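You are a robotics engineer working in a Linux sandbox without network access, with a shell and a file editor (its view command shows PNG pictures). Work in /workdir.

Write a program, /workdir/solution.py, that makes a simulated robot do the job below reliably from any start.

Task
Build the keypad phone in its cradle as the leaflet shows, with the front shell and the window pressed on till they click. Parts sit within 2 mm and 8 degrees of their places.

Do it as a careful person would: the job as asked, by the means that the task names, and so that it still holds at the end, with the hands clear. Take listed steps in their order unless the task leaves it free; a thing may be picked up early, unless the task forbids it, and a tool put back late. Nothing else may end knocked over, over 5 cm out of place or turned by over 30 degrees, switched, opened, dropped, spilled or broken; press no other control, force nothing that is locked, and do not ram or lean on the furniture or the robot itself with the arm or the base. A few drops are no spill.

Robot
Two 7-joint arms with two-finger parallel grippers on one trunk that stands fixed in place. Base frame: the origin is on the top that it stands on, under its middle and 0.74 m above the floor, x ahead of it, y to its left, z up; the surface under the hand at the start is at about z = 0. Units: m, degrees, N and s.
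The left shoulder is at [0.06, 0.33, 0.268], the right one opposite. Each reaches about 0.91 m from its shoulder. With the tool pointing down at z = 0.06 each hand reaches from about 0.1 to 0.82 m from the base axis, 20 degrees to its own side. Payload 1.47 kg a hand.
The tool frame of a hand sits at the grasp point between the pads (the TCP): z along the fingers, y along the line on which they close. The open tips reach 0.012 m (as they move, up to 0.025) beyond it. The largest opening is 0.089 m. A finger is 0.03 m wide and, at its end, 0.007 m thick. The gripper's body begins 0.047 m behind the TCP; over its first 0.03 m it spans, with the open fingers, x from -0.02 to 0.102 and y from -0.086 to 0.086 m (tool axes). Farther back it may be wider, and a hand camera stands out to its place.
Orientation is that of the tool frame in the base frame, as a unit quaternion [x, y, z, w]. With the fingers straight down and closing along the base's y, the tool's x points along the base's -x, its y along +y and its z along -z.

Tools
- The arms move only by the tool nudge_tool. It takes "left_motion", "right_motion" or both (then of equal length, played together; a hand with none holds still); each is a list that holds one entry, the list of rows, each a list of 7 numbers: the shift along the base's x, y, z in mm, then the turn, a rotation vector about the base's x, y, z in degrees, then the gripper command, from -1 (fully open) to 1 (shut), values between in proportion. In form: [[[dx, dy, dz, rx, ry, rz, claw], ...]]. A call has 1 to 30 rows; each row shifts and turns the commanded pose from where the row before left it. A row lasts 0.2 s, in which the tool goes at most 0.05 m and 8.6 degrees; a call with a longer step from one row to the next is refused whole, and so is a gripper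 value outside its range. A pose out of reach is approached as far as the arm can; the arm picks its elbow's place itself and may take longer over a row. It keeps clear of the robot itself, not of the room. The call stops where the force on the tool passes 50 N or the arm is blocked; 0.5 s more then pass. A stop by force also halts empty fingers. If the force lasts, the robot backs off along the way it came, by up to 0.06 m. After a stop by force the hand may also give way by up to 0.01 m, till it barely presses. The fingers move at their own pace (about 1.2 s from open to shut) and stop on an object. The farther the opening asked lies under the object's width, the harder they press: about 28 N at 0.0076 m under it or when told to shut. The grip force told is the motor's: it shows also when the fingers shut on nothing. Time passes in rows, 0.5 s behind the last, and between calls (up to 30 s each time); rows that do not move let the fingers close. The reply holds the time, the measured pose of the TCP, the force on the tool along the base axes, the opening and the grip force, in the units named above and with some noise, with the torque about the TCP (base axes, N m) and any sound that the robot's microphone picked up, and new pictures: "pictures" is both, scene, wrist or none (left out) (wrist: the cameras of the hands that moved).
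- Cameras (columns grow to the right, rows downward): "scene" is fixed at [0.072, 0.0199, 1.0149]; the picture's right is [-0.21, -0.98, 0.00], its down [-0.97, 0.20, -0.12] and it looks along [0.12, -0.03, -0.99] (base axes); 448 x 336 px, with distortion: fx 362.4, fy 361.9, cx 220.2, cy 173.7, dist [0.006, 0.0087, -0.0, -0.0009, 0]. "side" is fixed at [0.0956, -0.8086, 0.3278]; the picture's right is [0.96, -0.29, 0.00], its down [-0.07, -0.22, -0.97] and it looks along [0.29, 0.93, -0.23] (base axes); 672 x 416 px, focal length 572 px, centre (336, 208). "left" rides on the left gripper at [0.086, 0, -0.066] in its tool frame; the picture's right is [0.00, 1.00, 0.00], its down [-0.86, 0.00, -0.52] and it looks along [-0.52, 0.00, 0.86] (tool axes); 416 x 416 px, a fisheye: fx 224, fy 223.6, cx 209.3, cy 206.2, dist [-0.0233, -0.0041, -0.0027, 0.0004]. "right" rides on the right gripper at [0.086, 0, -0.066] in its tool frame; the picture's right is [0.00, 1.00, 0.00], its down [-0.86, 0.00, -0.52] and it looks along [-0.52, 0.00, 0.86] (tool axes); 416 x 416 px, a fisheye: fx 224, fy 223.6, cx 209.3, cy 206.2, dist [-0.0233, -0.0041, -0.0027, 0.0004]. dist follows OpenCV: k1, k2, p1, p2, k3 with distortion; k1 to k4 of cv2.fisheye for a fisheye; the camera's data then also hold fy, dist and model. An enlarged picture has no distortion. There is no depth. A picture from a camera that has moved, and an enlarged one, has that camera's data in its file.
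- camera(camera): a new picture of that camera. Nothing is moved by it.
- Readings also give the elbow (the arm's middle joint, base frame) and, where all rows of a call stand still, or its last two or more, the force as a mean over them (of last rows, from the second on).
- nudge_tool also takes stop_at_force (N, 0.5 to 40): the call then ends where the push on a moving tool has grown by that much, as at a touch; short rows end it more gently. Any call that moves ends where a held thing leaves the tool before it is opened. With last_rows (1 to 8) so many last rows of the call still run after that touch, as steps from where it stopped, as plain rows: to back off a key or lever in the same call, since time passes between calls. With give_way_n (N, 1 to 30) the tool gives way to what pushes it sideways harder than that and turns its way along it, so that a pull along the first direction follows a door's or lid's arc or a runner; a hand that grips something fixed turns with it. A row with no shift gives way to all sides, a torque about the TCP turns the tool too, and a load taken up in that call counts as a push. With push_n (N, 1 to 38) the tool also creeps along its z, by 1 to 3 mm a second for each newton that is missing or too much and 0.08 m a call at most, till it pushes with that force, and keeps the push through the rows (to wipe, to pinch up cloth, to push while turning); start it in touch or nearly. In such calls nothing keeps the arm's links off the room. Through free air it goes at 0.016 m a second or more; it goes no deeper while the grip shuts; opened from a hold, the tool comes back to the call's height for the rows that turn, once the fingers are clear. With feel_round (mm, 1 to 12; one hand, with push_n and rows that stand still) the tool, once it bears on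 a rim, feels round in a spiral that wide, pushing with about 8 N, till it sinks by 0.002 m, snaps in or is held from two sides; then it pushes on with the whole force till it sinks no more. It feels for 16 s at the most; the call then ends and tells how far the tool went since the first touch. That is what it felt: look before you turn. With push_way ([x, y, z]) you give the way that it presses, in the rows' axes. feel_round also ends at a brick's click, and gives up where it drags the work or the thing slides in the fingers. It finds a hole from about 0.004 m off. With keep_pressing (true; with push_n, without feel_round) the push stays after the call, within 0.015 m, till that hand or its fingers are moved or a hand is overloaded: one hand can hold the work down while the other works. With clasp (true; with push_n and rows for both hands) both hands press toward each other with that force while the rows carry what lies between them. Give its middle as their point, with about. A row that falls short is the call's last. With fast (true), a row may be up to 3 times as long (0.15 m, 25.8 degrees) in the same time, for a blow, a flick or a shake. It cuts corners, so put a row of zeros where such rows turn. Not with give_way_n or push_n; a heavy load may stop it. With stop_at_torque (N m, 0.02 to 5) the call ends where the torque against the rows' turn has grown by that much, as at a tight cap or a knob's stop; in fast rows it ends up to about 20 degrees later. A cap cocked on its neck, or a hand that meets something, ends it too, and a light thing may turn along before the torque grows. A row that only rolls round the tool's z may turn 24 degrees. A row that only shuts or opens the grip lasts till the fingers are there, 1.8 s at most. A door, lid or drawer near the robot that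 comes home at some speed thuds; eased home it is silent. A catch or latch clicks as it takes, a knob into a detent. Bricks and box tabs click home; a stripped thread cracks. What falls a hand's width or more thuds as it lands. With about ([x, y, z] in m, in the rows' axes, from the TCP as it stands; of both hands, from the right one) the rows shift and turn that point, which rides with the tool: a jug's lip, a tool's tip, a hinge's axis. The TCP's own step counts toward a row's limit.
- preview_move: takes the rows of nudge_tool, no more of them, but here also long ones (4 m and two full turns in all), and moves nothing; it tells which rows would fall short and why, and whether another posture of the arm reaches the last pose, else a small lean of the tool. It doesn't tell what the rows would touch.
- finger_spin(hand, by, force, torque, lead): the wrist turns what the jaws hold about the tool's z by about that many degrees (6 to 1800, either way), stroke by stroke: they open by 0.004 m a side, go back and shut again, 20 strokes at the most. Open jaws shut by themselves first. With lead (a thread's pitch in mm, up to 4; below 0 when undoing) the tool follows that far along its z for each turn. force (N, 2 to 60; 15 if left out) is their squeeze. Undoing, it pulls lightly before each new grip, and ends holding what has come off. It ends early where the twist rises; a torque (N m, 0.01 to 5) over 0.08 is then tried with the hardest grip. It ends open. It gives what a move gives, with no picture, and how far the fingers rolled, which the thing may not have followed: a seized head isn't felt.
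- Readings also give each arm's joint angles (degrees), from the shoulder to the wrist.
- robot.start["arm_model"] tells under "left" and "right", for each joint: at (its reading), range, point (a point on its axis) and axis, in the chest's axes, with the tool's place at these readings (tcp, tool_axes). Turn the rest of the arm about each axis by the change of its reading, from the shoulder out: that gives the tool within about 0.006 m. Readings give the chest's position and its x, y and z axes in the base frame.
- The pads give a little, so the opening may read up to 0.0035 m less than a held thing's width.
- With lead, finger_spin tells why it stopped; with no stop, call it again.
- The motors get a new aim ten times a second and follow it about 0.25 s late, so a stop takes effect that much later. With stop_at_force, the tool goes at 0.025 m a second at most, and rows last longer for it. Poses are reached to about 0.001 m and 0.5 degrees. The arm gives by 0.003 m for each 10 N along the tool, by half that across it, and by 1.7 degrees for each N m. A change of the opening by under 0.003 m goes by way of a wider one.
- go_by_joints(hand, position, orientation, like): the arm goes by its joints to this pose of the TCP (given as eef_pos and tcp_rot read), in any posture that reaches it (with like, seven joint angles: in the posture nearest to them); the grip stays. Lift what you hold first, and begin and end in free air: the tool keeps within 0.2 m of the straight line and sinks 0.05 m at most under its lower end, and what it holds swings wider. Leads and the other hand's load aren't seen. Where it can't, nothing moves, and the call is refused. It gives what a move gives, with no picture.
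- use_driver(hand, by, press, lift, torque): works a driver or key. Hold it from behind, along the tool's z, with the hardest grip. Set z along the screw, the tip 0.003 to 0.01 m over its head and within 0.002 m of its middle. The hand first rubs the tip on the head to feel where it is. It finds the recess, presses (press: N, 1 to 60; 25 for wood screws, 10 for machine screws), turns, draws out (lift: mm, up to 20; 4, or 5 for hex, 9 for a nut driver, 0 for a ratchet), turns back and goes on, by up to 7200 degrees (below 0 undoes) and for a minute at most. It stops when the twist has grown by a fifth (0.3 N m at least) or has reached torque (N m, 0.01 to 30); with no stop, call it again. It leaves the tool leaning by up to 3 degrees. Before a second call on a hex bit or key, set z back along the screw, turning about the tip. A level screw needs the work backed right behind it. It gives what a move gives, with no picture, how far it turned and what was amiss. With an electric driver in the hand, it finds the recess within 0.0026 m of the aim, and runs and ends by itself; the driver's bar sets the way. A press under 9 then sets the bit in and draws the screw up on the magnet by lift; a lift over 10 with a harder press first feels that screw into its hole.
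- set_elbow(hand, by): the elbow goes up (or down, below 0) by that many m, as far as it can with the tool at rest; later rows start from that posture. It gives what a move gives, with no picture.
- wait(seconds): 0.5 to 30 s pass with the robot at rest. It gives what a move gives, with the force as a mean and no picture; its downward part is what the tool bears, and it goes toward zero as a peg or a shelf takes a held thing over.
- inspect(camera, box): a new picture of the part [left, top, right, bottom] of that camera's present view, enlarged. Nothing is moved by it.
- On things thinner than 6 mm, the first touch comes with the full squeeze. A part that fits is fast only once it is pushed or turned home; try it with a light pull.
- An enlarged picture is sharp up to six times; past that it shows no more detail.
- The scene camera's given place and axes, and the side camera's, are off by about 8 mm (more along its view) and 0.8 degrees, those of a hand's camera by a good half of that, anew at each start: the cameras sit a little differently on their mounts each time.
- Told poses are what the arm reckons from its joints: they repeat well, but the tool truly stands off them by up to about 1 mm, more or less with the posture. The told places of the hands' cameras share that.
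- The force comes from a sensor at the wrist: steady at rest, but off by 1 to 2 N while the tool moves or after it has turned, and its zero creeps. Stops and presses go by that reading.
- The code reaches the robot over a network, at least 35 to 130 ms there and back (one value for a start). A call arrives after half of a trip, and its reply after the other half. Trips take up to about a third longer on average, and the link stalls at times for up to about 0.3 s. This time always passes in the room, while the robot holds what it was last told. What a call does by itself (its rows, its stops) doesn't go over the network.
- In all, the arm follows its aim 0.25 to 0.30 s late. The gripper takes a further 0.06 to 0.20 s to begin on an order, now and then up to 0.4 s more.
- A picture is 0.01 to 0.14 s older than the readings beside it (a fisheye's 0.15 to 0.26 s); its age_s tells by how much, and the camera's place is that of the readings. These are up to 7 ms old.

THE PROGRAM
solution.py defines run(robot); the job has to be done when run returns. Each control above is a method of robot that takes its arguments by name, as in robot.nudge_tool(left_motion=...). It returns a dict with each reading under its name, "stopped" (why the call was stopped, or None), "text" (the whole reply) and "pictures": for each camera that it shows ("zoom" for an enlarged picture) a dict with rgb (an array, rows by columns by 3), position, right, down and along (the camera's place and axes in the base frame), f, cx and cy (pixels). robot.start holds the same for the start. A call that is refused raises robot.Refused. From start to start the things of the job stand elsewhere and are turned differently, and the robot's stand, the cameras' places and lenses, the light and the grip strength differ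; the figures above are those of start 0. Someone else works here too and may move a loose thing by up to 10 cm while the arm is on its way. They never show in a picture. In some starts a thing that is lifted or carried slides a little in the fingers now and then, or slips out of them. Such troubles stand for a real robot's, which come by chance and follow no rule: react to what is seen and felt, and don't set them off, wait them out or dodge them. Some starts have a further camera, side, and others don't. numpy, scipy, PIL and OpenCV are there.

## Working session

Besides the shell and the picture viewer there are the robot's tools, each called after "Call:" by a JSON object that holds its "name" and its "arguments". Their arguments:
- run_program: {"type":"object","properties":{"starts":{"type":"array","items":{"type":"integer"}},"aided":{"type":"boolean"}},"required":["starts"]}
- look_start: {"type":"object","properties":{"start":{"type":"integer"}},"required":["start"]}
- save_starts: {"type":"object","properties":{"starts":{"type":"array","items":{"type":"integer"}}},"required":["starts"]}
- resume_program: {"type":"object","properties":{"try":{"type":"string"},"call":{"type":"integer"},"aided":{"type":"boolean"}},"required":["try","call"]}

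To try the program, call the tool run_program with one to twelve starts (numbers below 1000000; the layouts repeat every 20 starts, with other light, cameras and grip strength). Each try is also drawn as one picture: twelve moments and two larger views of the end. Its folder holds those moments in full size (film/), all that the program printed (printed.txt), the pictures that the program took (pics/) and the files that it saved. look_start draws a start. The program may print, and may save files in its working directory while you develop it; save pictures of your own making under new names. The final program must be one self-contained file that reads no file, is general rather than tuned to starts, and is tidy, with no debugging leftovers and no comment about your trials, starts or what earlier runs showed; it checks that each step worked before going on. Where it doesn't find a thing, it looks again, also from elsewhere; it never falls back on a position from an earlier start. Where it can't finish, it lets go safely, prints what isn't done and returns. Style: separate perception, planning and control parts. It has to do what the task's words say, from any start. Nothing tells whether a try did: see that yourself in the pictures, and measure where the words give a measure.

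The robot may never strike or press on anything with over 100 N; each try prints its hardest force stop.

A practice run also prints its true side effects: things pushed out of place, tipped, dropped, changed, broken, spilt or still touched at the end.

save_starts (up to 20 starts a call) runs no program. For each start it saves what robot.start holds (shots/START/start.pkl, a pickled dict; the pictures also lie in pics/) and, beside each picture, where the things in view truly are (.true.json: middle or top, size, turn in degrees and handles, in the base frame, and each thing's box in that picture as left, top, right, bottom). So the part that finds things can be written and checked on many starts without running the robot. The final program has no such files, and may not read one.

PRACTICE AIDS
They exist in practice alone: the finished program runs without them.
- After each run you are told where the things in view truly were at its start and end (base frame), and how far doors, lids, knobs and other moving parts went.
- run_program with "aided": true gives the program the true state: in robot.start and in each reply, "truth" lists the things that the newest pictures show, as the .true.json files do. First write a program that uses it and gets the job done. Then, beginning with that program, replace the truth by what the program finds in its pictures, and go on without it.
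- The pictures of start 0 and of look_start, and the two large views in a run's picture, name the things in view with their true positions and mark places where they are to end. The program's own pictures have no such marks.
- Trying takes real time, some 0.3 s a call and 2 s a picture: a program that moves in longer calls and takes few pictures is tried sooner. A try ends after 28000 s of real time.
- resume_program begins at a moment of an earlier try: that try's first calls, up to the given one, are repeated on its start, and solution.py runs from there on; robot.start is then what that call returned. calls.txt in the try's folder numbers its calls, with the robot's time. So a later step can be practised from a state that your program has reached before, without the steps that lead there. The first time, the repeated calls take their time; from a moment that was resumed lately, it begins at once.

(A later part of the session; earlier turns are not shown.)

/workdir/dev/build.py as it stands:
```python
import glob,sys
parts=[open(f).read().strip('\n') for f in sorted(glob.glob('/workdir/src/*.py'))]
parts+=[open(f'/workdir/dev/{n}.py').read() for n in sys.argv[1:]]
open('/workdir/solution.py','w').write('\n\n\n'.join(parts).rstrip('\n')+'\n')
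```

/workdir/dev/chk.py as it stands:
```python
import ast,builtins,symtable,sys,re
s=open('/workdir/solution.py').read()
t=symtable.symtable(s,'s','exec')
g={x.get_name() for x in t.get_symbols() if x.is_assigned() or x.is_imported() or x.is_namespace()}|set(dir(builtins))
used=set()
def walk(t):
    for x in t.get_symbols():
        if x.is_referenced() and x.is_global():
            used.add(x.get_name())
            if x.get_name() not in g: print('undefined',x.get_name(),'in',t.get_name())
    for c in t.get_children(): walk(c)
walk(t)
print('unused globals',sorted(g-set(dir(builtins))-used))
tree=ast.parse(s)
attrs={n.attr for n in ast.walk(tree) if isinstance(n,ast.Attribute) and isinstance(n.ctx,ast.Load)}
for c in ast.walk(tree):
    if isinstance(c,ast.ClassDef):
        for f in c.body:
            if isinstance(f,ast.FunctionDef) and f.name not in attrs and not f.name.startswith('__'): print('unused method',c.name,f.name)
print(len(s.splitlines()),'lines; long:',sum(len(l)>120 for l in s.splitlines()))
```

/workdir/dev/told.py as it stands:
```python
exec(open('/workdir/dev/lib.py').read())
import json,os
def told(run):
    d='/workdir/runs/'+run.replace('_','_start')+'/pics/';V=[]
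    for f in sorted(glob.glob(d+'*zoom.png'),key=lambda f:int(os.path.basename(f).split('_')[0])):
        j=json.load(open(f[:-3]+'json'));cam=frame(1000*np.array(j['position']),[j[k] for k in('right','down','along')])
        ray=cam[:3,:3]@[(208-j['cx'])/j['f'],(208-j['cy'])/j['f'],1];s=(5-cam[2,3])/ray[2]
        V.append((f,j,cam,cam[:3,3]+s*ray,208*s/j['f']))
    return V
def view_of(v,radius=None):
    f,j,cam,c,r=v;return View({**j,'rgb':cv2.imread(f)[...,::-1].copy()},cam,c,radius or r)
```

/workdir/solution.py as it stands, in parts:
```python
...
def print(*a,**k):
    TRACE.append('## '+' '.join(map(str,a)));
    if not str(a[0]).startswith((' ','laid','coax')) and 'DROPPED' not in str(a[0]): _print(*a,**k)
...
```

```bash
cd /workdir && python3 dev/build.py && python3 dev/chk.py; python3 -B -c "import solution; print('ok')"; awk 'length>120' src/*.py; wc -l solution.py; grep -n "print(" solution.py
```

```text
unused globals ['GOLD', 'GREEN', 'PINS', 'run']
2099 lines; long: 0
ok
2099 solution.py
624:def shows_print(view, model, T):
683:    is_face_up = not model.is_small or tilt_of(T) < 60 and shows_print(views[0], model, T)
1659:                    return body, T if body is model or body.symmetry == 180 else self.toward_print(model, body, T)
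1671:    def toward_print(self, model, box, T):
1675:        return T @ turn(Z, 180 * (not shows_print(view, model, T @ toppled(model)[box])))
2052:                print(f"Trying again: {mishap}.")
2072:                print(f"Trying again: {mishap}.")
2093:        print(f"Giving up: {trouble}.")
2099:    print(f"Not done: {missing}." if missing else "The phone is built.")
```

```bash
cd /workdir && ls && ls tries 2>/dev/null | tail -5; wc -l solution.py; cp solution.py dev/solution_032.py; rm -rf dev/src_032; cp -r src dev/src_032; python3 -B -c "import solution; print('ok')"
```

```text
dev
pics
runs
shots
solution.py
src
start0
v
2099 solution.py
ok
```

```bash
cd /workdir && ls runs | tail -16; grep -c "log(" solution.py; sed -n 2030,2099p solution.py
```

```text
030_start130
030_start131
030_start132
030_start133
031_start104
031_start107
031_start125
031_start130
031_start134
031_start135
031_start136
031_start137
031_start138
031_start139
031_start140
031_start141
0
        """
        bench, coaxed = self.bench, 0
        self.failed_grips.clear()
        bench.room.shunned.clear()
        for hand in bench.hands:
            hand.clicks = 0
        for self.setbacks in range(TRIES_PER_PART):
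            body = self.find(model)
            if (self.setbacks or model in COVERS) and not bench.review():
                return None
            try:
                if self.has_clicked(model):
                    return self.press_home(bench.active, model)
                if body is model and coaxed < 2 and bench.is_at_seat(bench.active, model, NEARLY_SEATED):
                    coaxed += 1
                    self.coax(bench.active, model)
                else:
                    coaxed = 0
                    if not self.bring(body):
                        continue
                return self.press_home(bench.active, model)
            except Mishap as mishap:
                print(f"Trying again: {mishap}.")
                self.let_go()
        raise Mishap(f"the {model.name} would not go in")

    def let_go(self):
        """Sets down whatever is still held, right where the hand is, and lifts the hand."""
        hand = self.bench.active
        if hand is not None:
            with contextlib.suppress(Slip):
                if hand.load:
                    hand.feel(moved(hand.aim, Z * (15 - hand.aim[2, 3])), step=3)
            hand.set_opening(min(hand.opening + ROOM_TO_RELEASE, FULL_OPENING))
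            hand.rise()

    def persist(self, step, *arguments):
        """Takes a step, and again if it goes wrong."""
        for _ in range(3):
            try:
                return step(*arguments)
            except Mishap as mishap:
                print(f"Trying again: {mishap}.")
                self.let_go()
        return step(*arguments)

    def build(self):
        bench = self.bench
        for step in (bench.clear_hands, bench.find_cradle, bench.find_leaflet):
            self.persist(step)
        for hand in bench.by_ease(bench.cradle[:3, 3]):
            self.persist(bench.calibrate, hand)
        self.persist(bench.survey)
        for _ in range(2 * len(SEATS)):
            if missing := self.missing():
                self.install(missing[0])


def run(robot):
    builder = Builder(robot)
    try:
        builder.build()
    except Trouble as trouble:
        print(f"Giving up: {trouble}.")
    finally:
        with contextlib.suppress(Trouble):
            builder.let_go()
            builder.bench.use(None)
    missing = ", ".join(model.name for model in builder.missing())
    print(f"Not done: {missing}." if missing else "The phone is built.")
```

Call:
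{"name": "run_program", "arguments": {"starts": [137,142,147,150,154,155,156,157,158,159,160,161]}}

```text
start 137: the program ran to its end; ended at 1295 s after 966 calls; force stops 0; side effects: none; picture: runs/032_start137/film.png
truly, at the start (base frame, m): antenna block middle [0.169, 0.527, 0.003], turned -56.0 degrees; loudspeaker middle [0.426, 0.463, 0.007], turned -180.0 degrees; camera module middle [0.339, 0.396, 0.003], turned -89.0 degrees; vibration motor middle [0.227, 0.373, 0.003], turned -177.0 degrees; grey battery middle [0.363, 0.621, 0.006], turned 48.0 degrees; main board middle [0.385, 0.517, 0.013], turned -89.0 degrees; key mat middle [0.192, 0.046, 0.015], turned -65.0 degrees; small display middle [0.157, 0.123, 0.014], turned -65.0 degrees; earpiece middle [0.343, 0.298, 0.002], turned -51.0 degrees; front shell middle [0.29, 0.134, 0.011], turned -65.0 degrees; display window middle [0.217, 0.145, 0.013], turned -65.0 degrees; connector bracket middle [0.365, -0.149, 0.007], turned -90.0 degrees; parts board middle [0.232, 0.108, 0.006], turned -65.0 degrees; leaflet middle [0.582, 0.34, 0.133], turned -94.0 degrees; new battery middle [0.365, -0.217, 0.014], turned -90.0 degrees; parts board middle [0.323, -0.215, 0.006], turned -90.0 degrees
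truly, at the end (base frame, m): antenna block middle [0.293, 0.369, 0.016], turned -90.0 degrees; grey battery middle [0.293, 0.335, 0.016], turned -90.0 degrees; main board middle [0.293, 0.32, 0.021], turned -90.0 degrees; key mat middle [0.294, 0.345, 0.024], turned -90.0 degrees; small display middle [0.294, 0.299, 0.023], turned -90.0 degrees; front shell middle [0.293, 0.32, 0.022], turned -90.0 degrees; display window middle [0.293, 0.298, 0.028], turned 90.0 degrees
Trying again: the camera module slipped out of the fingers.
Trying again: the antenna block lies beside its seat.
Trying again: the battery slipped out of the fingers.
Trying again: the main board slipped out of the fingers.
The phone is built.

start 142: the program ran to its end; ended at 899 s after 673 calls; force stops 0; side effects: none; picture: runs/032_start142/film.png
truly, at the start (base frame, m): antenna block middle [0.212, 0.087, 0.003], turned 8.0 degrees; loudspeaker middle [0.415, 0.213, 0.003], turned 120.0 degrees; camera module middle [0.311, 0.231, 0.003], turned -140.0 degrees; vibration motor middle [0.348, 0.01, 0.003], turned -134.0 degrees; grey battery middle [0.219, 0.152, 0.003], turned 95.0 degrees; main board middle [0.292, 0.37, 0.013], turned -78.0 degrees; key mat middle [0.258, -0.193, 0.015], turned -65.0 degrees; small display middle [0.222, -0.116, 0.014], turned -65.0 degrees; earpiece middle [0.233, 0.04, 0.002], turned 60.0 degrees; front shell middle [0.355, -0.105, 0.011], turned -65.0 degrees; display window middle [0.282, -0.094, 0.013], turned -65.0 degrees; parts board middle [0.297, -0.131, 0.006], turned -65.0 degrees; leaflet middle [0.559, 0.106, 0.133], turned -85.0 degrees; connector bracket middle [0.365, -0.349, 0.007], turned -90.0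 degrees; parts board middle [0.245, 0.36, 0.006], turned -78.0 degrees; back shell middle [0.293, 0.12, 0.018], turned -90.0 degrees
truly, at the end (base frame, m): antenna block middle [0.294, 0.169, 0.016], turned -91.0 degrees; loudspeaker middle [0.294, 0.096, 0.016], turned -91.0 degrees; vibration motor middle [0.286, 0.076, 0.016], turned -91.0 degrees; grey battery middle [0.294, 0.135, 0.016], turned -90.0 degrees; main board middle [0.293, 0.12, 0.021], turned -90.0 degrees; key mat middle [0.294, 0.146, 0.024], turned -90.0 degrees; small display middle [0.293, 0.099, 0.023], turned -90.0 degrees; earpiece middle [0.294, 0.072, 0.023], turned 90.0 degrees; front shell middle [0.293, 0.12, 0.022], turned -90.0 degrees; display window middle [0.293, 0.098, 0.028], turned 89.0 degrees
Trying again: the fingers did not meet the camera module.
Trying again: the loudspeaker slipped out of the fingers.
The phone is built.

start 147: the program ran to its end; ended at 1008 s after 719 calls; force stops 0; side effects: none; picture: runs/032_start147/film.png
truly, at the start (base frame, m): antenna block middle [0.108, 0.02, 0.003], turned 41.0 degrees; loudspeaker middle [0.337, 0.207, 0.008], turned 124.0 degrees; camera module middle [0.333, 0.309, 0.003], turned 33.0 degrees; vibration motor middle [0.135, 0.198, 0.003], turned 31.0 degrees; grey battery middle [0.377, -0.082, 0.003], turned 136.0 degrees; main board middle [0.348, 0.14, 0.013], turned -91.0 degrees; key mat middle [0.25, -0.391, 0.015], turned -65.0 degrees; small display middle [0.214, -0.314, 0.014], turned -65.0 degrees; earpiece middle [0.174, -0.059, 0.002], turned -46.0 degrees; front shell middle [0.346, -0.303, 0.011], turned -65.0 degrees; display window middle [0.274, -0.292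, 0.013], turned -65.0 degrees; leaflet middle [0.559, -0.121, 0.133], turned -89.0 degrees; parts board middle [0.3, 0.141, 0.006], turned -91.0 degrees; parts board middle [0.289, -0.329, 0.006], turned -65.0 degrees; back shell middle [0.243, -0.08, 0.018], turned -90.0 degrees; connector bracket middle [0.315, -0.549, 0.007], turned -90.0 degrees
truly, at the end (base frame, m): antenna block middle [0.242, -0.031, 0.016], turned -90.0 degrees; loudspeaker middle [0.243, -0.104, 0.016], turned 89.0 degrees; camera module middle [0.251, -0.124, 0.016], turned 0.0 degrees; grey battery middle [0.243, -0.065, 0.016], turned -90.0 degrees; main board middle [0.243, -0.08, 0.021], turned -90.0 degrees; key mat middle [0.243, -0.056, 0.024], turned -90.0 degrees; small display middle [0.243, -0.102, 0.023], turned -90.0 degrees; front shell middle [0.243, -0.08, 0.022], turned -90.0 degrees; display window middle [0.243, -0.102, 0.028], turned 90.0 degrees
Trying again: the camera module slipped out of the fingers.
The phone is built.

start 150: the program ran to its end; ended at 1047 s after 735 calls; force stops 0; side effects: none; picture: runs/032_start150/film.png
truly, at the start (base frame, m): antenna block middle [0.461, 0.199, 0.003], turned 1.0 degrees; loudspeaker middle [0.112, 0.098, 0.003], turned -54.0 degrees; camera module middle [0.41, -0.036, 0.003], turned 19.0 degrees; grey battery middle [0.149, 0.223, 0.003], turned 131.0 degrees; main board middle [0.381, 0.212, 0.013], turned -82.0 degrees; key mat middle [0.13, -0.188, 0.015], turned -105.0 degrees; small display middle [0.151, -0.106, 0.014], turned -105.0 degrees; earpiece middle [0.297, -0.342, 0.002], turned 126.0 degrees; front shell middle [0.261, -0.181, 0.011], turned -105.0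 degrees; display window middle [0.212, -0.127, 0.013], turned -105.0 degrees; leaflet middle [0.6, 0.114, 0.133], turned -93.0 degrees; parts board middle [0.334, 0.206, 0.006], turned -82.0 degrees; back shell middle [0.293, 0.02, 0.018], turned -90.0 degrees; parts board middle [0.2, -0.165, 0.006], turned -105.0 degrees; connector bracket middle [0.365, -0.449, 0.007], turned -90.0 degrees
truly, at the end (base frame, m): loudspeaker middle [0.293, -0.004, 0.016], turned 90.0 degrees; camera module middle [0.301, -0.024, 0.016], turned 0.0 degrees; grey battery middle [0.293, 0.034, 0.016], turned -90.0 degrees; main board middle [0.293, 0.02, 0.021], turned -90.0 degrees; key mat middle [0.293, 0.045, 0.024], turned -90.0 degrees; small display middle [0.293, -0.001, 0.023], turned -90.0 degrees; earpiece middle [0.293, -0.028, 0.023], turned -91.0 degrees; front shell middle [0.293, 0.02, 0.022], turned -90.0 degrees; display window middle [0.293, -0.002, 0.028], turned 91.0 degrees
Trying again: the fingers did not meet the vibration motor.
Trying again: the front shell slipped out of the fingers.
The phone is built.

start 154: the program ran to its end; ended at 927 s after 675 calls; force stops 0; side effects: none; picture: runs/032_start154/film.png
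truly, at the start (base frame, m): antenna block middle [0.273, 0.202, 0.008], turned 87.0 degrees; loudspeaker middle [0.286, 0.371, 0.003], turned -56.0 degrees; camera module middle [0.368, 0.151, 0.008], turned 1.0 degrees; vibration motor middle [0.377, 0.004, 0.003], turned -45.0 degrees; grey battery middle [0.321, 0.287, 0.006], turned -119.0 degrees; main board middle [0.334, 0.186, 0.013], turned -91.0 degrees; key mat middle [0.17, -0.196, 0.015], turned -122.0 degrees; small display middle [0.215, -0.124, 0.014], turned -122.0 degrees; earpiece middle [0.426, 0.039, 0.002], turned 46.0 degrees; front shell middle [0.298, -0.228, 0.011], turned -122.0 degrees; display window middle [0.267, -0.162, 0.013], turned -122.0 degrees; parts board middle [0.286, 0.188, 0.006], turned -91.0 degrees; leaflet middle [0.569, -0.025, 0.133], turned -93.0 degrees; back shell middle [0.293, 0.02, 0.018], turned -90.0 degrees; parts board middle [0.244, -0.195, 0.006], turned -122.0 degrees
truly, at the end (base frame, m): antenna block middle [0.293, 0.069, 0.016], turned -90.0 degrees; loudspeaker middle [0.293, -0.004, 0.016], turned 89.0 degrees; camera module middle [0.301, -0.024, 0.016], turned 179.0 degrees; vibration motor middle [0.286, -0.024, 0.016], turned 90.0 degrees; grey battery middle [0.293, 0.035, 0.016], turned -90.0 degrees; main board middle [0.293, 0.02, 0.021], turned -90.0 degrees; key mat middle [0.293, 0.045, 0.024], turned -90.0 degrees; small display middle [0.293, -0.001, 0.023], turned -90.0 degrees; earpiece middle [0.294, -0.028, 0.023], turned -90.0 degrees; front shell middle [0.293, 0.02, 0.022], turned -91.0 degrees; display window middle [0.293, -0.002, 0.028], turned 89.0 degrees
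Trying again: the fingers did not meet the antenna block.
The phone is built.

start 155: the program ran to its end; ended at 6330 s after 4383 calls; force stops 4, the hardest at 56 N; side effects: none; picture: runs/032_start155/film.png
truly, at the start (base frame, m): antenna block middle [0.143, 0.147, 0.003], turned 153.0 degrees; loudspeaker middle [0.35, 0.169, 0.008], turned -45.0 degrees; vibration motor middle [0.407, 0.167, 0.008], turned -111.0 degrees; grey battery middle [0.124, 0.084, 0.003], turned 170.0 degrees; main board middle [0.373, 0.103, 0.013], turned -90.0 degrees; key mat middle [0.249, -0.318, 0.015], turned -82.0 degrees; small display middle [0.237, -0.234, 0.014], turned -82.0 degrees; earpiece middle [0.294, -0.428, 0.002], turned 60.0 degrees; front shell middle [0.367, -0.26, 0.011], turned -82.0 degrees; display window middle [0.301, -0.23, 0.013], turned -82.0 degrees; leaflet middle [0.545, -0.093, 0.133], turned -88.0 degrees; connector bracket middle [0.365, -0.549, 0.007], turned -90.0 degrees; parts board middle [0.305, -0.27, 0.006], turned -82.0 degrees; parts board middle [0.325, 0.103, 0.006], turned -90.0 degrees; new battery middle [0.365, -0.616, 0.014], turned -90.0 degrees; back shell middle [0.293, -0.08, 0.018], turned -90.0 degrees
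truly, at the end (base frame, m): antenna block middle [0.293, -0.031, 0.016], turned -90.0 degrees; loudspeaker middle [0.293, -0.105, 0.016], turned 90.0 degrees; vibration motor middle [0.285, -0.125, 0.016], turned -90.0 degrees; grey battery middle [0.293, -0.065, 0.016], turned -91.0 degrees; main board middle [0.293, -0.08, 0.021], turned -90.0 degrees; key mat middle [0.292, -0.055, 0.024], turned -90.0 degrees; small display middle [0.292, -0.102, 0.023], turned -90.0 degrees; earpiece middle [0.292, -0.129, 0.023], turned -90.0 degrees; front shell middle [0.293, -0.08, 0.022], turned -90.0 degrees; display window middle [0.293, -0.102, 0.028], turned 90.0 degrees
Trying again: the camera module is not where it was expected.
Trying again: the loudspeaker slipped out of the fingers.
Trying again: the fingers did not get hold of the loudspeaker.
Trying again: the fingers did not get hold of the loudspeaker.
Trying again: the fingers did not get hold of the loudspeaker.
Trying again: the fingers did not get hold of the loudspeaker.
Trying again: the fingers did not meet the loudspeaker.
Trying again: the fingers did not get hold of the loudspeaker.
Trying again: the key mat slipped out of the fingers.
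The phone is built.

start 156: the program ran to its end; ended at 2122 s after 1497 calls; force stops 0; side effects: none; picture: runs/032_start156/film.png
truly, at the start (base frame, m): antenna block middle [0.176, 0.133, 0.003], turned -171.0 degrees; loudspeaker middle [0.3, 0.28, 0.003], turned -29.0 degrees; camera module middle [0.366, -0.153, 0.003], turned 17.0 degrees; grey battery middle [0.379, 0.008, 0.003], turned 9.0 degrees; main board middle [0.34, 0.17, 0.013], turned -86.0 degrees; key mat middle [0.176, -0.299, 0.015], turned -90.0 degrees; small display middle [0.176, -0.214, 0.014], turned -90.0 degrees; earpiece middle [0.409, -0.25, 0.002], turned -177.0 degrees; front shell middle [0.301, -0.259, 0.011], turned -90.0 degrees; display window middle [0.24, -0.219, 0.013], turned -90.0 degrees; leaflet middle [0.557, 0.001, 0.133], turned -84.0 degrees; connector bracket middle [0.315, -0.499, 0.007], turned -90.0 degrees; new battery middle [0.315, -0.567, 0.014], turned -90.0 degrees; parts board middle [0.273, -0.565, 0.006], turned -90.0 degrees; new screen middle [0.231, -0.565, 0.012], turned -90.0 degrees; back shell middle [0.243, -0.03, 0.018], turned -90.0 degrees
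truly, at the end (base frame, m): antenna block middle [0.243, 0.019, 0.016], turned 90.0 degrees; loudspeaker middle [0.243, -0.054, 0.016], turned 90.0 degrees; camera module middle [0.25, -0.074, 0.016], turned 179.0 degrees; grey battery middle [0.243, -0.015, 0.016], turned -90.0 degrees; main board middle [0.243, -0.03, 0.021], turned -90.0 degrees; key mat middle [0.243, -0.006, 0.024], turned -90.0 degrees; small display middle [0.244, -0.052, 0.023], turned -90.0 degrees; earpiece middle [0.244, -0.079, 0.023], turned 90.0 degrees; front shell middle [0.243, -0.03, 0.022], turned -90.0 degrees; display window middle [0.243, -0.052, 0.028], turned 90.0 degrees
Trying again: the earpiece slipped out of the fingers.
Trying again: the front shell slipped out of the fingers.
The phone is built.

start 157: the program ran to its end; ended at 1889 s after 1266 calls; force stops 0; side effects: none; picture: runs/032_start157/film.png
truly, at the start (base frame, m): antenna block middle [0.169, 0.527, 0.003], turned -56.0 degrees; loudspeaker middle [0.426, 0.463, 0.007], turned -180.0 degrees; camera module middle [0.339, 0.396, 0.003], turned -89.0 degrees; vibration motor middle [0.227, 0.373, 0.003], turned -177.0 degrees; grey battery middle [0.363, 0.621, 0.006], turned 48.0 degrees; main board middle [0.385, 0.517, 0.013], turned -89.0 degrees; key mat middle [0.192, 0.046, 0.015], turned -65.0 degrees; small display middle [0.157, 0.123, 0.014], turned -65.0 degrees; earpiece middle [0.343, 0.298, 0.002], turned -51.0 degrees; front shell middle [0.29, 0.134, 0.011], turned -65.0 degrees; display window middle [0.217, 0.145, 0.013], turned -65.0 degrees; connector bracket middle [0.365, -0.149, 0.007], turned -90.0 degrees; parts board middle [0.232,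 0.108, 0.006], turned -65.0 degrees; leaflet middle [0.582, 0.34, 0.133], turned -94.0 degrees; new battery middle [0.365, -0.217, 0.014], turned -90.0 degrees; parts board middle [0.323, -0.215, 0.006], turned -90.0 degrees
truly, at the end (base frame, m): antenna block middle [0.169, 0.527, 0.003], turned -56.0 degrees; loudspeaker middle [0.43, 0.463, 0.005], turned 180.0 degrees; vibration motor middle [0.213, 0.5, 0.003], turned 106.0 degrees; grey battery middle [0.363, 0.621, 0.006], turned 48.0 degrees; main board middle [0.38, 0.555, 0.013], turned -88.0 degrees; key mat middle [0.192, 0.046, 0.015], turned -65.0 degrees; small display middle [0.163, 0.122, 0.014], turned -67.0 degrees; front shell middle [0.29, 0.134, 0.011], turned -65.0 degrees; display window middle [0.217, 0.145, 0.013], turned -65.0 degrees
Trying again: the vibration motor slipped out of the fingers.
Trying again: the fingers did not get hold of the vibration motor.
Trying again: the vibration motor slipped out of the fingers.
Giving up: the vibration motor would not go in.
Not done: vibration motor, camera module, loudspeaker, antenna block, battery, main board, earpiece, display, key mat, front shell, display window.

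start 158: the program ran to its end; ended at 1661 s after 1286 calls; force stops 0; side effects: none; picture: runs/032_start158/film.png
truly, at the start (base frame, m): loudspeaker middle [0.221, 0.096, 0.003], turned 63.0 degrees; vibration motor middle [0.371, 0.181, 0.003], turned 0.0 degrees; grey battery middle [0.377, -0.016, 0.003], turned -116.0 degrees; main board middle [0.278, 0.24, 0.013], turned -100.0 degrees; key mat middle [0.193, -0.26, 0.015], turned -88.0 degrees; small display middle [0.191, -0.175, 0.014], turned -88.0 degrees; earpiece middle [0.425, 0.001, 0.002], turned 27.0 degrees; front shell middle [0.317, -0.217, 0.011], turned -88.0 degrees; display window middle [0.255, -0.178, 0.013], turned -88.0 degrees; leaflet middle [0.58, 0.122, 0.133], turned -93.0 degrees; parts board middle [0.231, 0.249, 0.006], turned -100.0 degrees; back shell middle [0.293, 0.02, 0.018], turned -90.0 degrees; parts board middle [0.254, -0.218, 0.006], turned -88.0 degrees
truly, at the end (base frame, m): loudspeaker middle [0.293, -0.004, 0.016], turned -91.0 degrees; grey battery middle [0.293, 0.035, 0.016], turned -90.0 degrees; main board middle [0.293, 0.02, 0.021], turned -90.0 degrees; key mat middle [0.293, 0.045, 0.024], turned -90.0 degrees; small display middle [0.293, -0.001, 0.023], turned -90.0 degrees; front shell middle [0.293, 0.02, 0.022], turned -90.0 degrees; display window middle [0.293, -0.002, 0.028], turned 90.0 degrees
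Trying again: the loudspeaker slipped out of the fingers.
Trying again: the front shell slipped out of the fingers.
Trying again: the front shell slipped out of the fingers.
The phone is built.

start 159: the program ran to its end; ended at 866 s after 622 calls; force stops 0; side effects: none; picture: runs/032_start159/film.png
truly, at the start (base frame, m): antenna block middle [0.345, 0.228, 0.008], turned 135.0 degrees; loudspeaker middle [0.136, 0.241, 0.003], turned 21.0 degrees; camera module middle [0.446, 0.079, 0.003], turned -9.0 degrees; vibration motor middle [0.426, 0.009, 0.003], turned -141.0 degrees; grey battery middle [0.38, 0.027, 0.003], turned 92.0 degrees; main board middle [0.404, 0.233, 0.013], turned -97.0 degrees; key mat middle [0.289, -0.277, 0.015], turned -65.0 degrees; small display middle [0.253, -0.2, 0.014], turned -65.0 degrees; earpiece middle [0.313, -0.067, 0.002], turned -72.0 degrees; front shell middle [0.386, -0.189, 0.011], turned -65.0 degrees; display window middle [0.313, -0.178, 0.013], turned -65.0 degrees; connector bracket middle [0.365, -0.449, 0.007], turned -90.0 degrees; back shell middle [0.293, 0.02, 0.018], turned -90.0 degrees; leaflet middle [0.597, 0.019, 0.133], turned -96.0 degrees; parts board middle [0.356, 0.239, 0.006], turned -97.0 degrees; new battery middle [0.365, -0.516, 0.014], turned -90.0 degrees
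truly, at the end (base frame, m): antenna block middle [0.293, 0.069, 0.016], turned -90.0 degrees; loudspeaker middle [0.293, -0.004, 0.016], turned -90.0 degrees; grey battery middle [0.293, 0.035, 0.016], turned -90.0 degrees; main board middle [0.293, 0.02, 0.021], turned -90.0 degrees; key mat middle [0.293, 0.045, 0.024], turned -90.0 degrees; small display middle [0.294, -0.001, 0.023], turned -90.0 degrees; front shell middle [0.293, 0.02, 0.022], turned -90.0 degrees; display window middle [0.293, -0.002, 0.028], turned 91.0 degrees
The phone is built.

start 160: the program ran to its end; ended at 938 s after 687 calls; force stops 0; side effects: none; picture: runs/032_start160/film.png
truly, at the start (base frame, m): antenna block middle [0.173, 0.205, 0.008], turned -176.0 degrees; loudspeaker middle [0.439, 0.012, 0.003], turned 139.0 degrees; camera module middle [0.416, 0.05, 0.003], turned -154.0 degrees; vibration motor middle [0.365, 0.182, 0.003], turned 127.0 degrees; grey battery middle [0.296, 0.31, 0.006], turned -142.0 degrees; main board middle [0.292, 0.21, 0.013], turned -87.0 degrees; key mat middle [0.21, -0.256, 0.015], turned -105.0 degrees; small display middle [0.233, -0.174, 0.014], turned -105.0 degrees; earpiece middle [0.405, -0.031, 0.002], turned -145.0 degrees; front shell middle [0.342, -0.25, 0.011], turned -105.0 degrees; display window middle [0.293, -0.196, 0.013], turned -105.0 degrees; parts board middle [0.281, -0.234, 0.006], turned -105.0 degrees; back shell middle [0.293, 0.02, 0.018], turned -90.0 degrees; leaflet middle [0.58, 0.022, 0.133], turned -86.0 degrees; parts board middle [0.245, 0.208, 0.006], turned -87.0 degrees; connector bracket middle [0.365, -0.449, 0.007], turned -90.0 degrees
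truly, at the end (base frame, m): antenna block middle [0.293, 0.069, 0.016], turned 90.0 degrees; loudspeaker middle [0.293, -0.004, 0.016], turned -92.0 degrees; camera module middle [0.301, -0.024, 0.016], turned 0.0 degrees; grey battery middle [0.293, 0.035, 0.016], turned -90.0 degrees; main board middle [0.293, 0.02, 0.021], turned -90.0 degrees; key mat middle [0.293, 0.045, 0.024], turned -90.0 degrees; small display middle [0.294, -0.001, 0.023], turned -90.0 degrees; earpiece middle [0.293, -0.028, 0.023], turned 90.0 degrees; front shell middle [0.293, 0.02, 0.022], turned -90.0 degrees; display window middle [0.293, -0.002, 0.028], turned 90.0 degrees
Trying again: the fingers did not meet the camera module.
Trying again: the battery slipped out of the fingers.
The phone is built.

start 161: the program ran to its end; ended at 884 s after 633 calls; force stops 0; side effects: none; picture: runs/032_start161/film.png
truly, at the start (base frame, m): antenna block middle [0.277, 0.154, 0.008], turned -112.0 degrees; loudspeaker middle [0.303, -0.171, 0.003], turned 43.0 degrees; camera module middle [0.389, -0.054, 0.003], turned 100.0 degrees; vibration motor middle [0.32, 0.148, 0.008], turned -41.0 degrees; grey battery middle [0.188, 0.224, 0.003], turned 58.0 degrees; main board middle [0.389, 0.13, 0.013], turned -95.0 degrees; key mat middle [0.341, -0.337, 0.015], turned -97.0 degrees; small display middle [0.352, -0.253, 0.014], turned -97.0 degrees; earpiece middle [0.292, 0.003, 0.002], turned -114.0 degrees; front shell middle [0.47, -0.313, 0.011], turned -97.0 degrees; display window middle [0.414, -0.266, 0.013], turned -97.0 degrees; leaflet middle [0.55, 0.04, 0.133], turned -91.0 degrees; parts board middle [0.341, 0.134, 0.006], turned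 -95.0 degrees; parts board middle [0.408, -0.306, 0.006], turned -97.0 degrees; back shell middle [0.293, -0.08, 0.018], turned -90.0 degrees; connector bracket middle [0.365, -0.549, 0.007], turned -90.0 degrees
truly, at the end (base frame, m): antenna block middle [0.293, -0.031, 0.016], turned 90.0 degrees; loudspeaker middle [0.293, -0.104, 0.016], turned -91.0 degrees; camera module middle [0.3, -0.124, 0.016], turned -92.0 degrees; vibration motor middle [0.285, -0.124, 0.016], turned 91.0 degrees; grey battery middle [0.293, -0.065, 0.016], turned -90.0 degrees; main board middle [0.293, -0.08, 0.021], turned -90.0 degrees; key mat middle [0.293, -0.055, 0.024], turned -90.0 degrees; small display middle [0.293, -0.102, 0.023], turned -90.0 degrees; earpiece middle [0.293, -0.129, 0.023], turned 90.0 degrees; front shell middle [0.293, -0.08, 0.022], turned -90.0 degrees; display window middle [0.293, -0.102, 0.028], turned 90.0 degrees
The phone is built.
```

```bash
cd /workdir && cat dev/rev.py && ls runs/032_start155 && wc -l runs/032_start1*/calls.txt
```

```text
# montage of the last review pictures before the main board and the front shell
exec(open('/workdir/dev/told.py').read())
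rows=[]
for run in sys.argv[1:]:
    V=told(run);num=[int(os.path.basename(v[0]).split('_')[0]) for v in V]
    end=V[-1][3][:2]
    def ok(k,radii): return k+len(radii)<=len(V) and all(np.linalg.norm(V[k+i][3][:2]-end)<105 and a<V[k+i][4]<b for i,(a,b) in enumerate(radii)) and num[k+len(radii)-1]-num[k]<=4.3*(len(radii)-1)
    a=[k for k in range(len(V)) if ok(k,[(20,33),(20,33),(28,44),(28,44),(45,75)])]
    b=[k for k in range(len(V)) if a and k>a[-1] and ok(k,[(20,36),(42,75),(42,75)])]
    print(run,a,b)
    ks=[*range(a[-1],a[-1]+5),*range(b[-1],b[-1]+3)] if a and b else [0]*8
    row=np.hstack([cv2.resize(cv2.imread(V[k][0]),(150,150),interpolation=cv2.INTER_AREA) for k in ks+[len(V)-1]])
    rows.append(cv2.putText(row,run[4:],(2,14),0,.5,(0,255,255)))
cv2.imwrite('/workdir/v/a.png',np.vstack(rows))
calls.txt
film
film.png
pics
printed.txt
solution.py
   964 runs/032_start137/calls.txt
   673 runs/032_start142/calls.txt
   719 runs/032_start147/calls.txt
   735 runs/032_start150/calls.txt
   675 runs/032_start154/calls.txt
  4375 runs/032_start155/calls.txt
  1497 runs/032_start156/calls.txt
  1266 runs/032_start157/calls.txt
  1286 runs/032_start158/calls.txt
   622 runs/032_start159/calls.txt
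   687 runs/032_start160/calls.txt
   633 runs/032_start161/calls.txt
 14132 total
```

View /workdir/runs/032_start157/film.png

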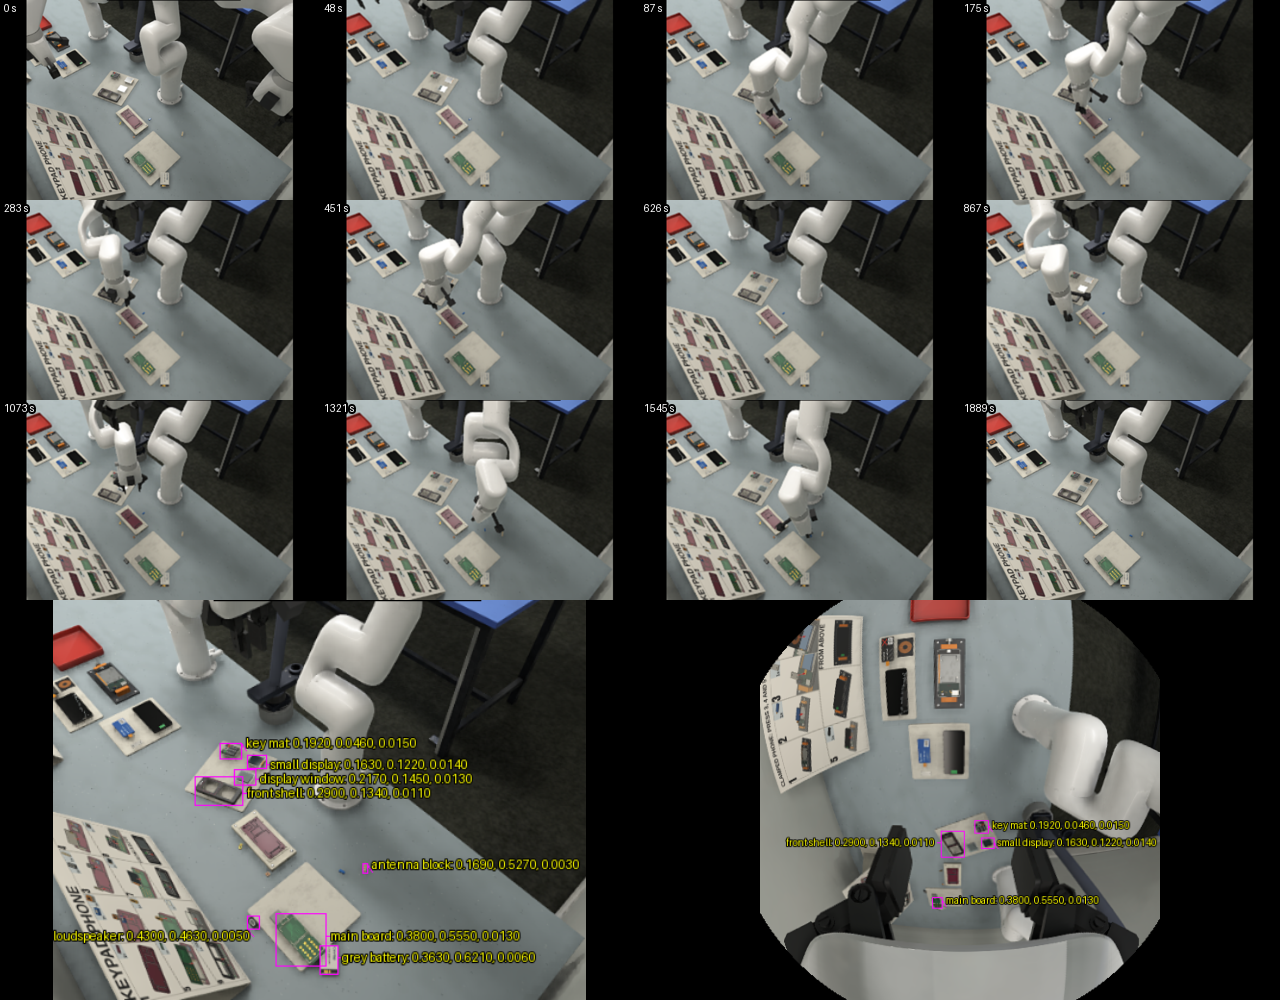

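```bash
cd /workdir && timeout 200 python3 dev/rev.py 032_137 032_142 032_147 032_150 032_154 032_155 && cp v/a.png v/a1.png && timeout 200 python3 dev/rev.py 032_156 032_158 032_159 032_160 032_161 && cp v/a.png v/a2.png
```

```text
032_137 [183, 194] [234]
032_142 [116] [153]
032_147 [113] [154]
032_150 [109] [146, 155]
032_154 [110] [147]
032_155 [1606] [1652]
032_156 [117] [450, 458, 465]
032_158 [310] [353, 371, 377, 383, 401]
032_159 [92] [129]
032_160 [115] [152]
032_161 [92] [132]
```

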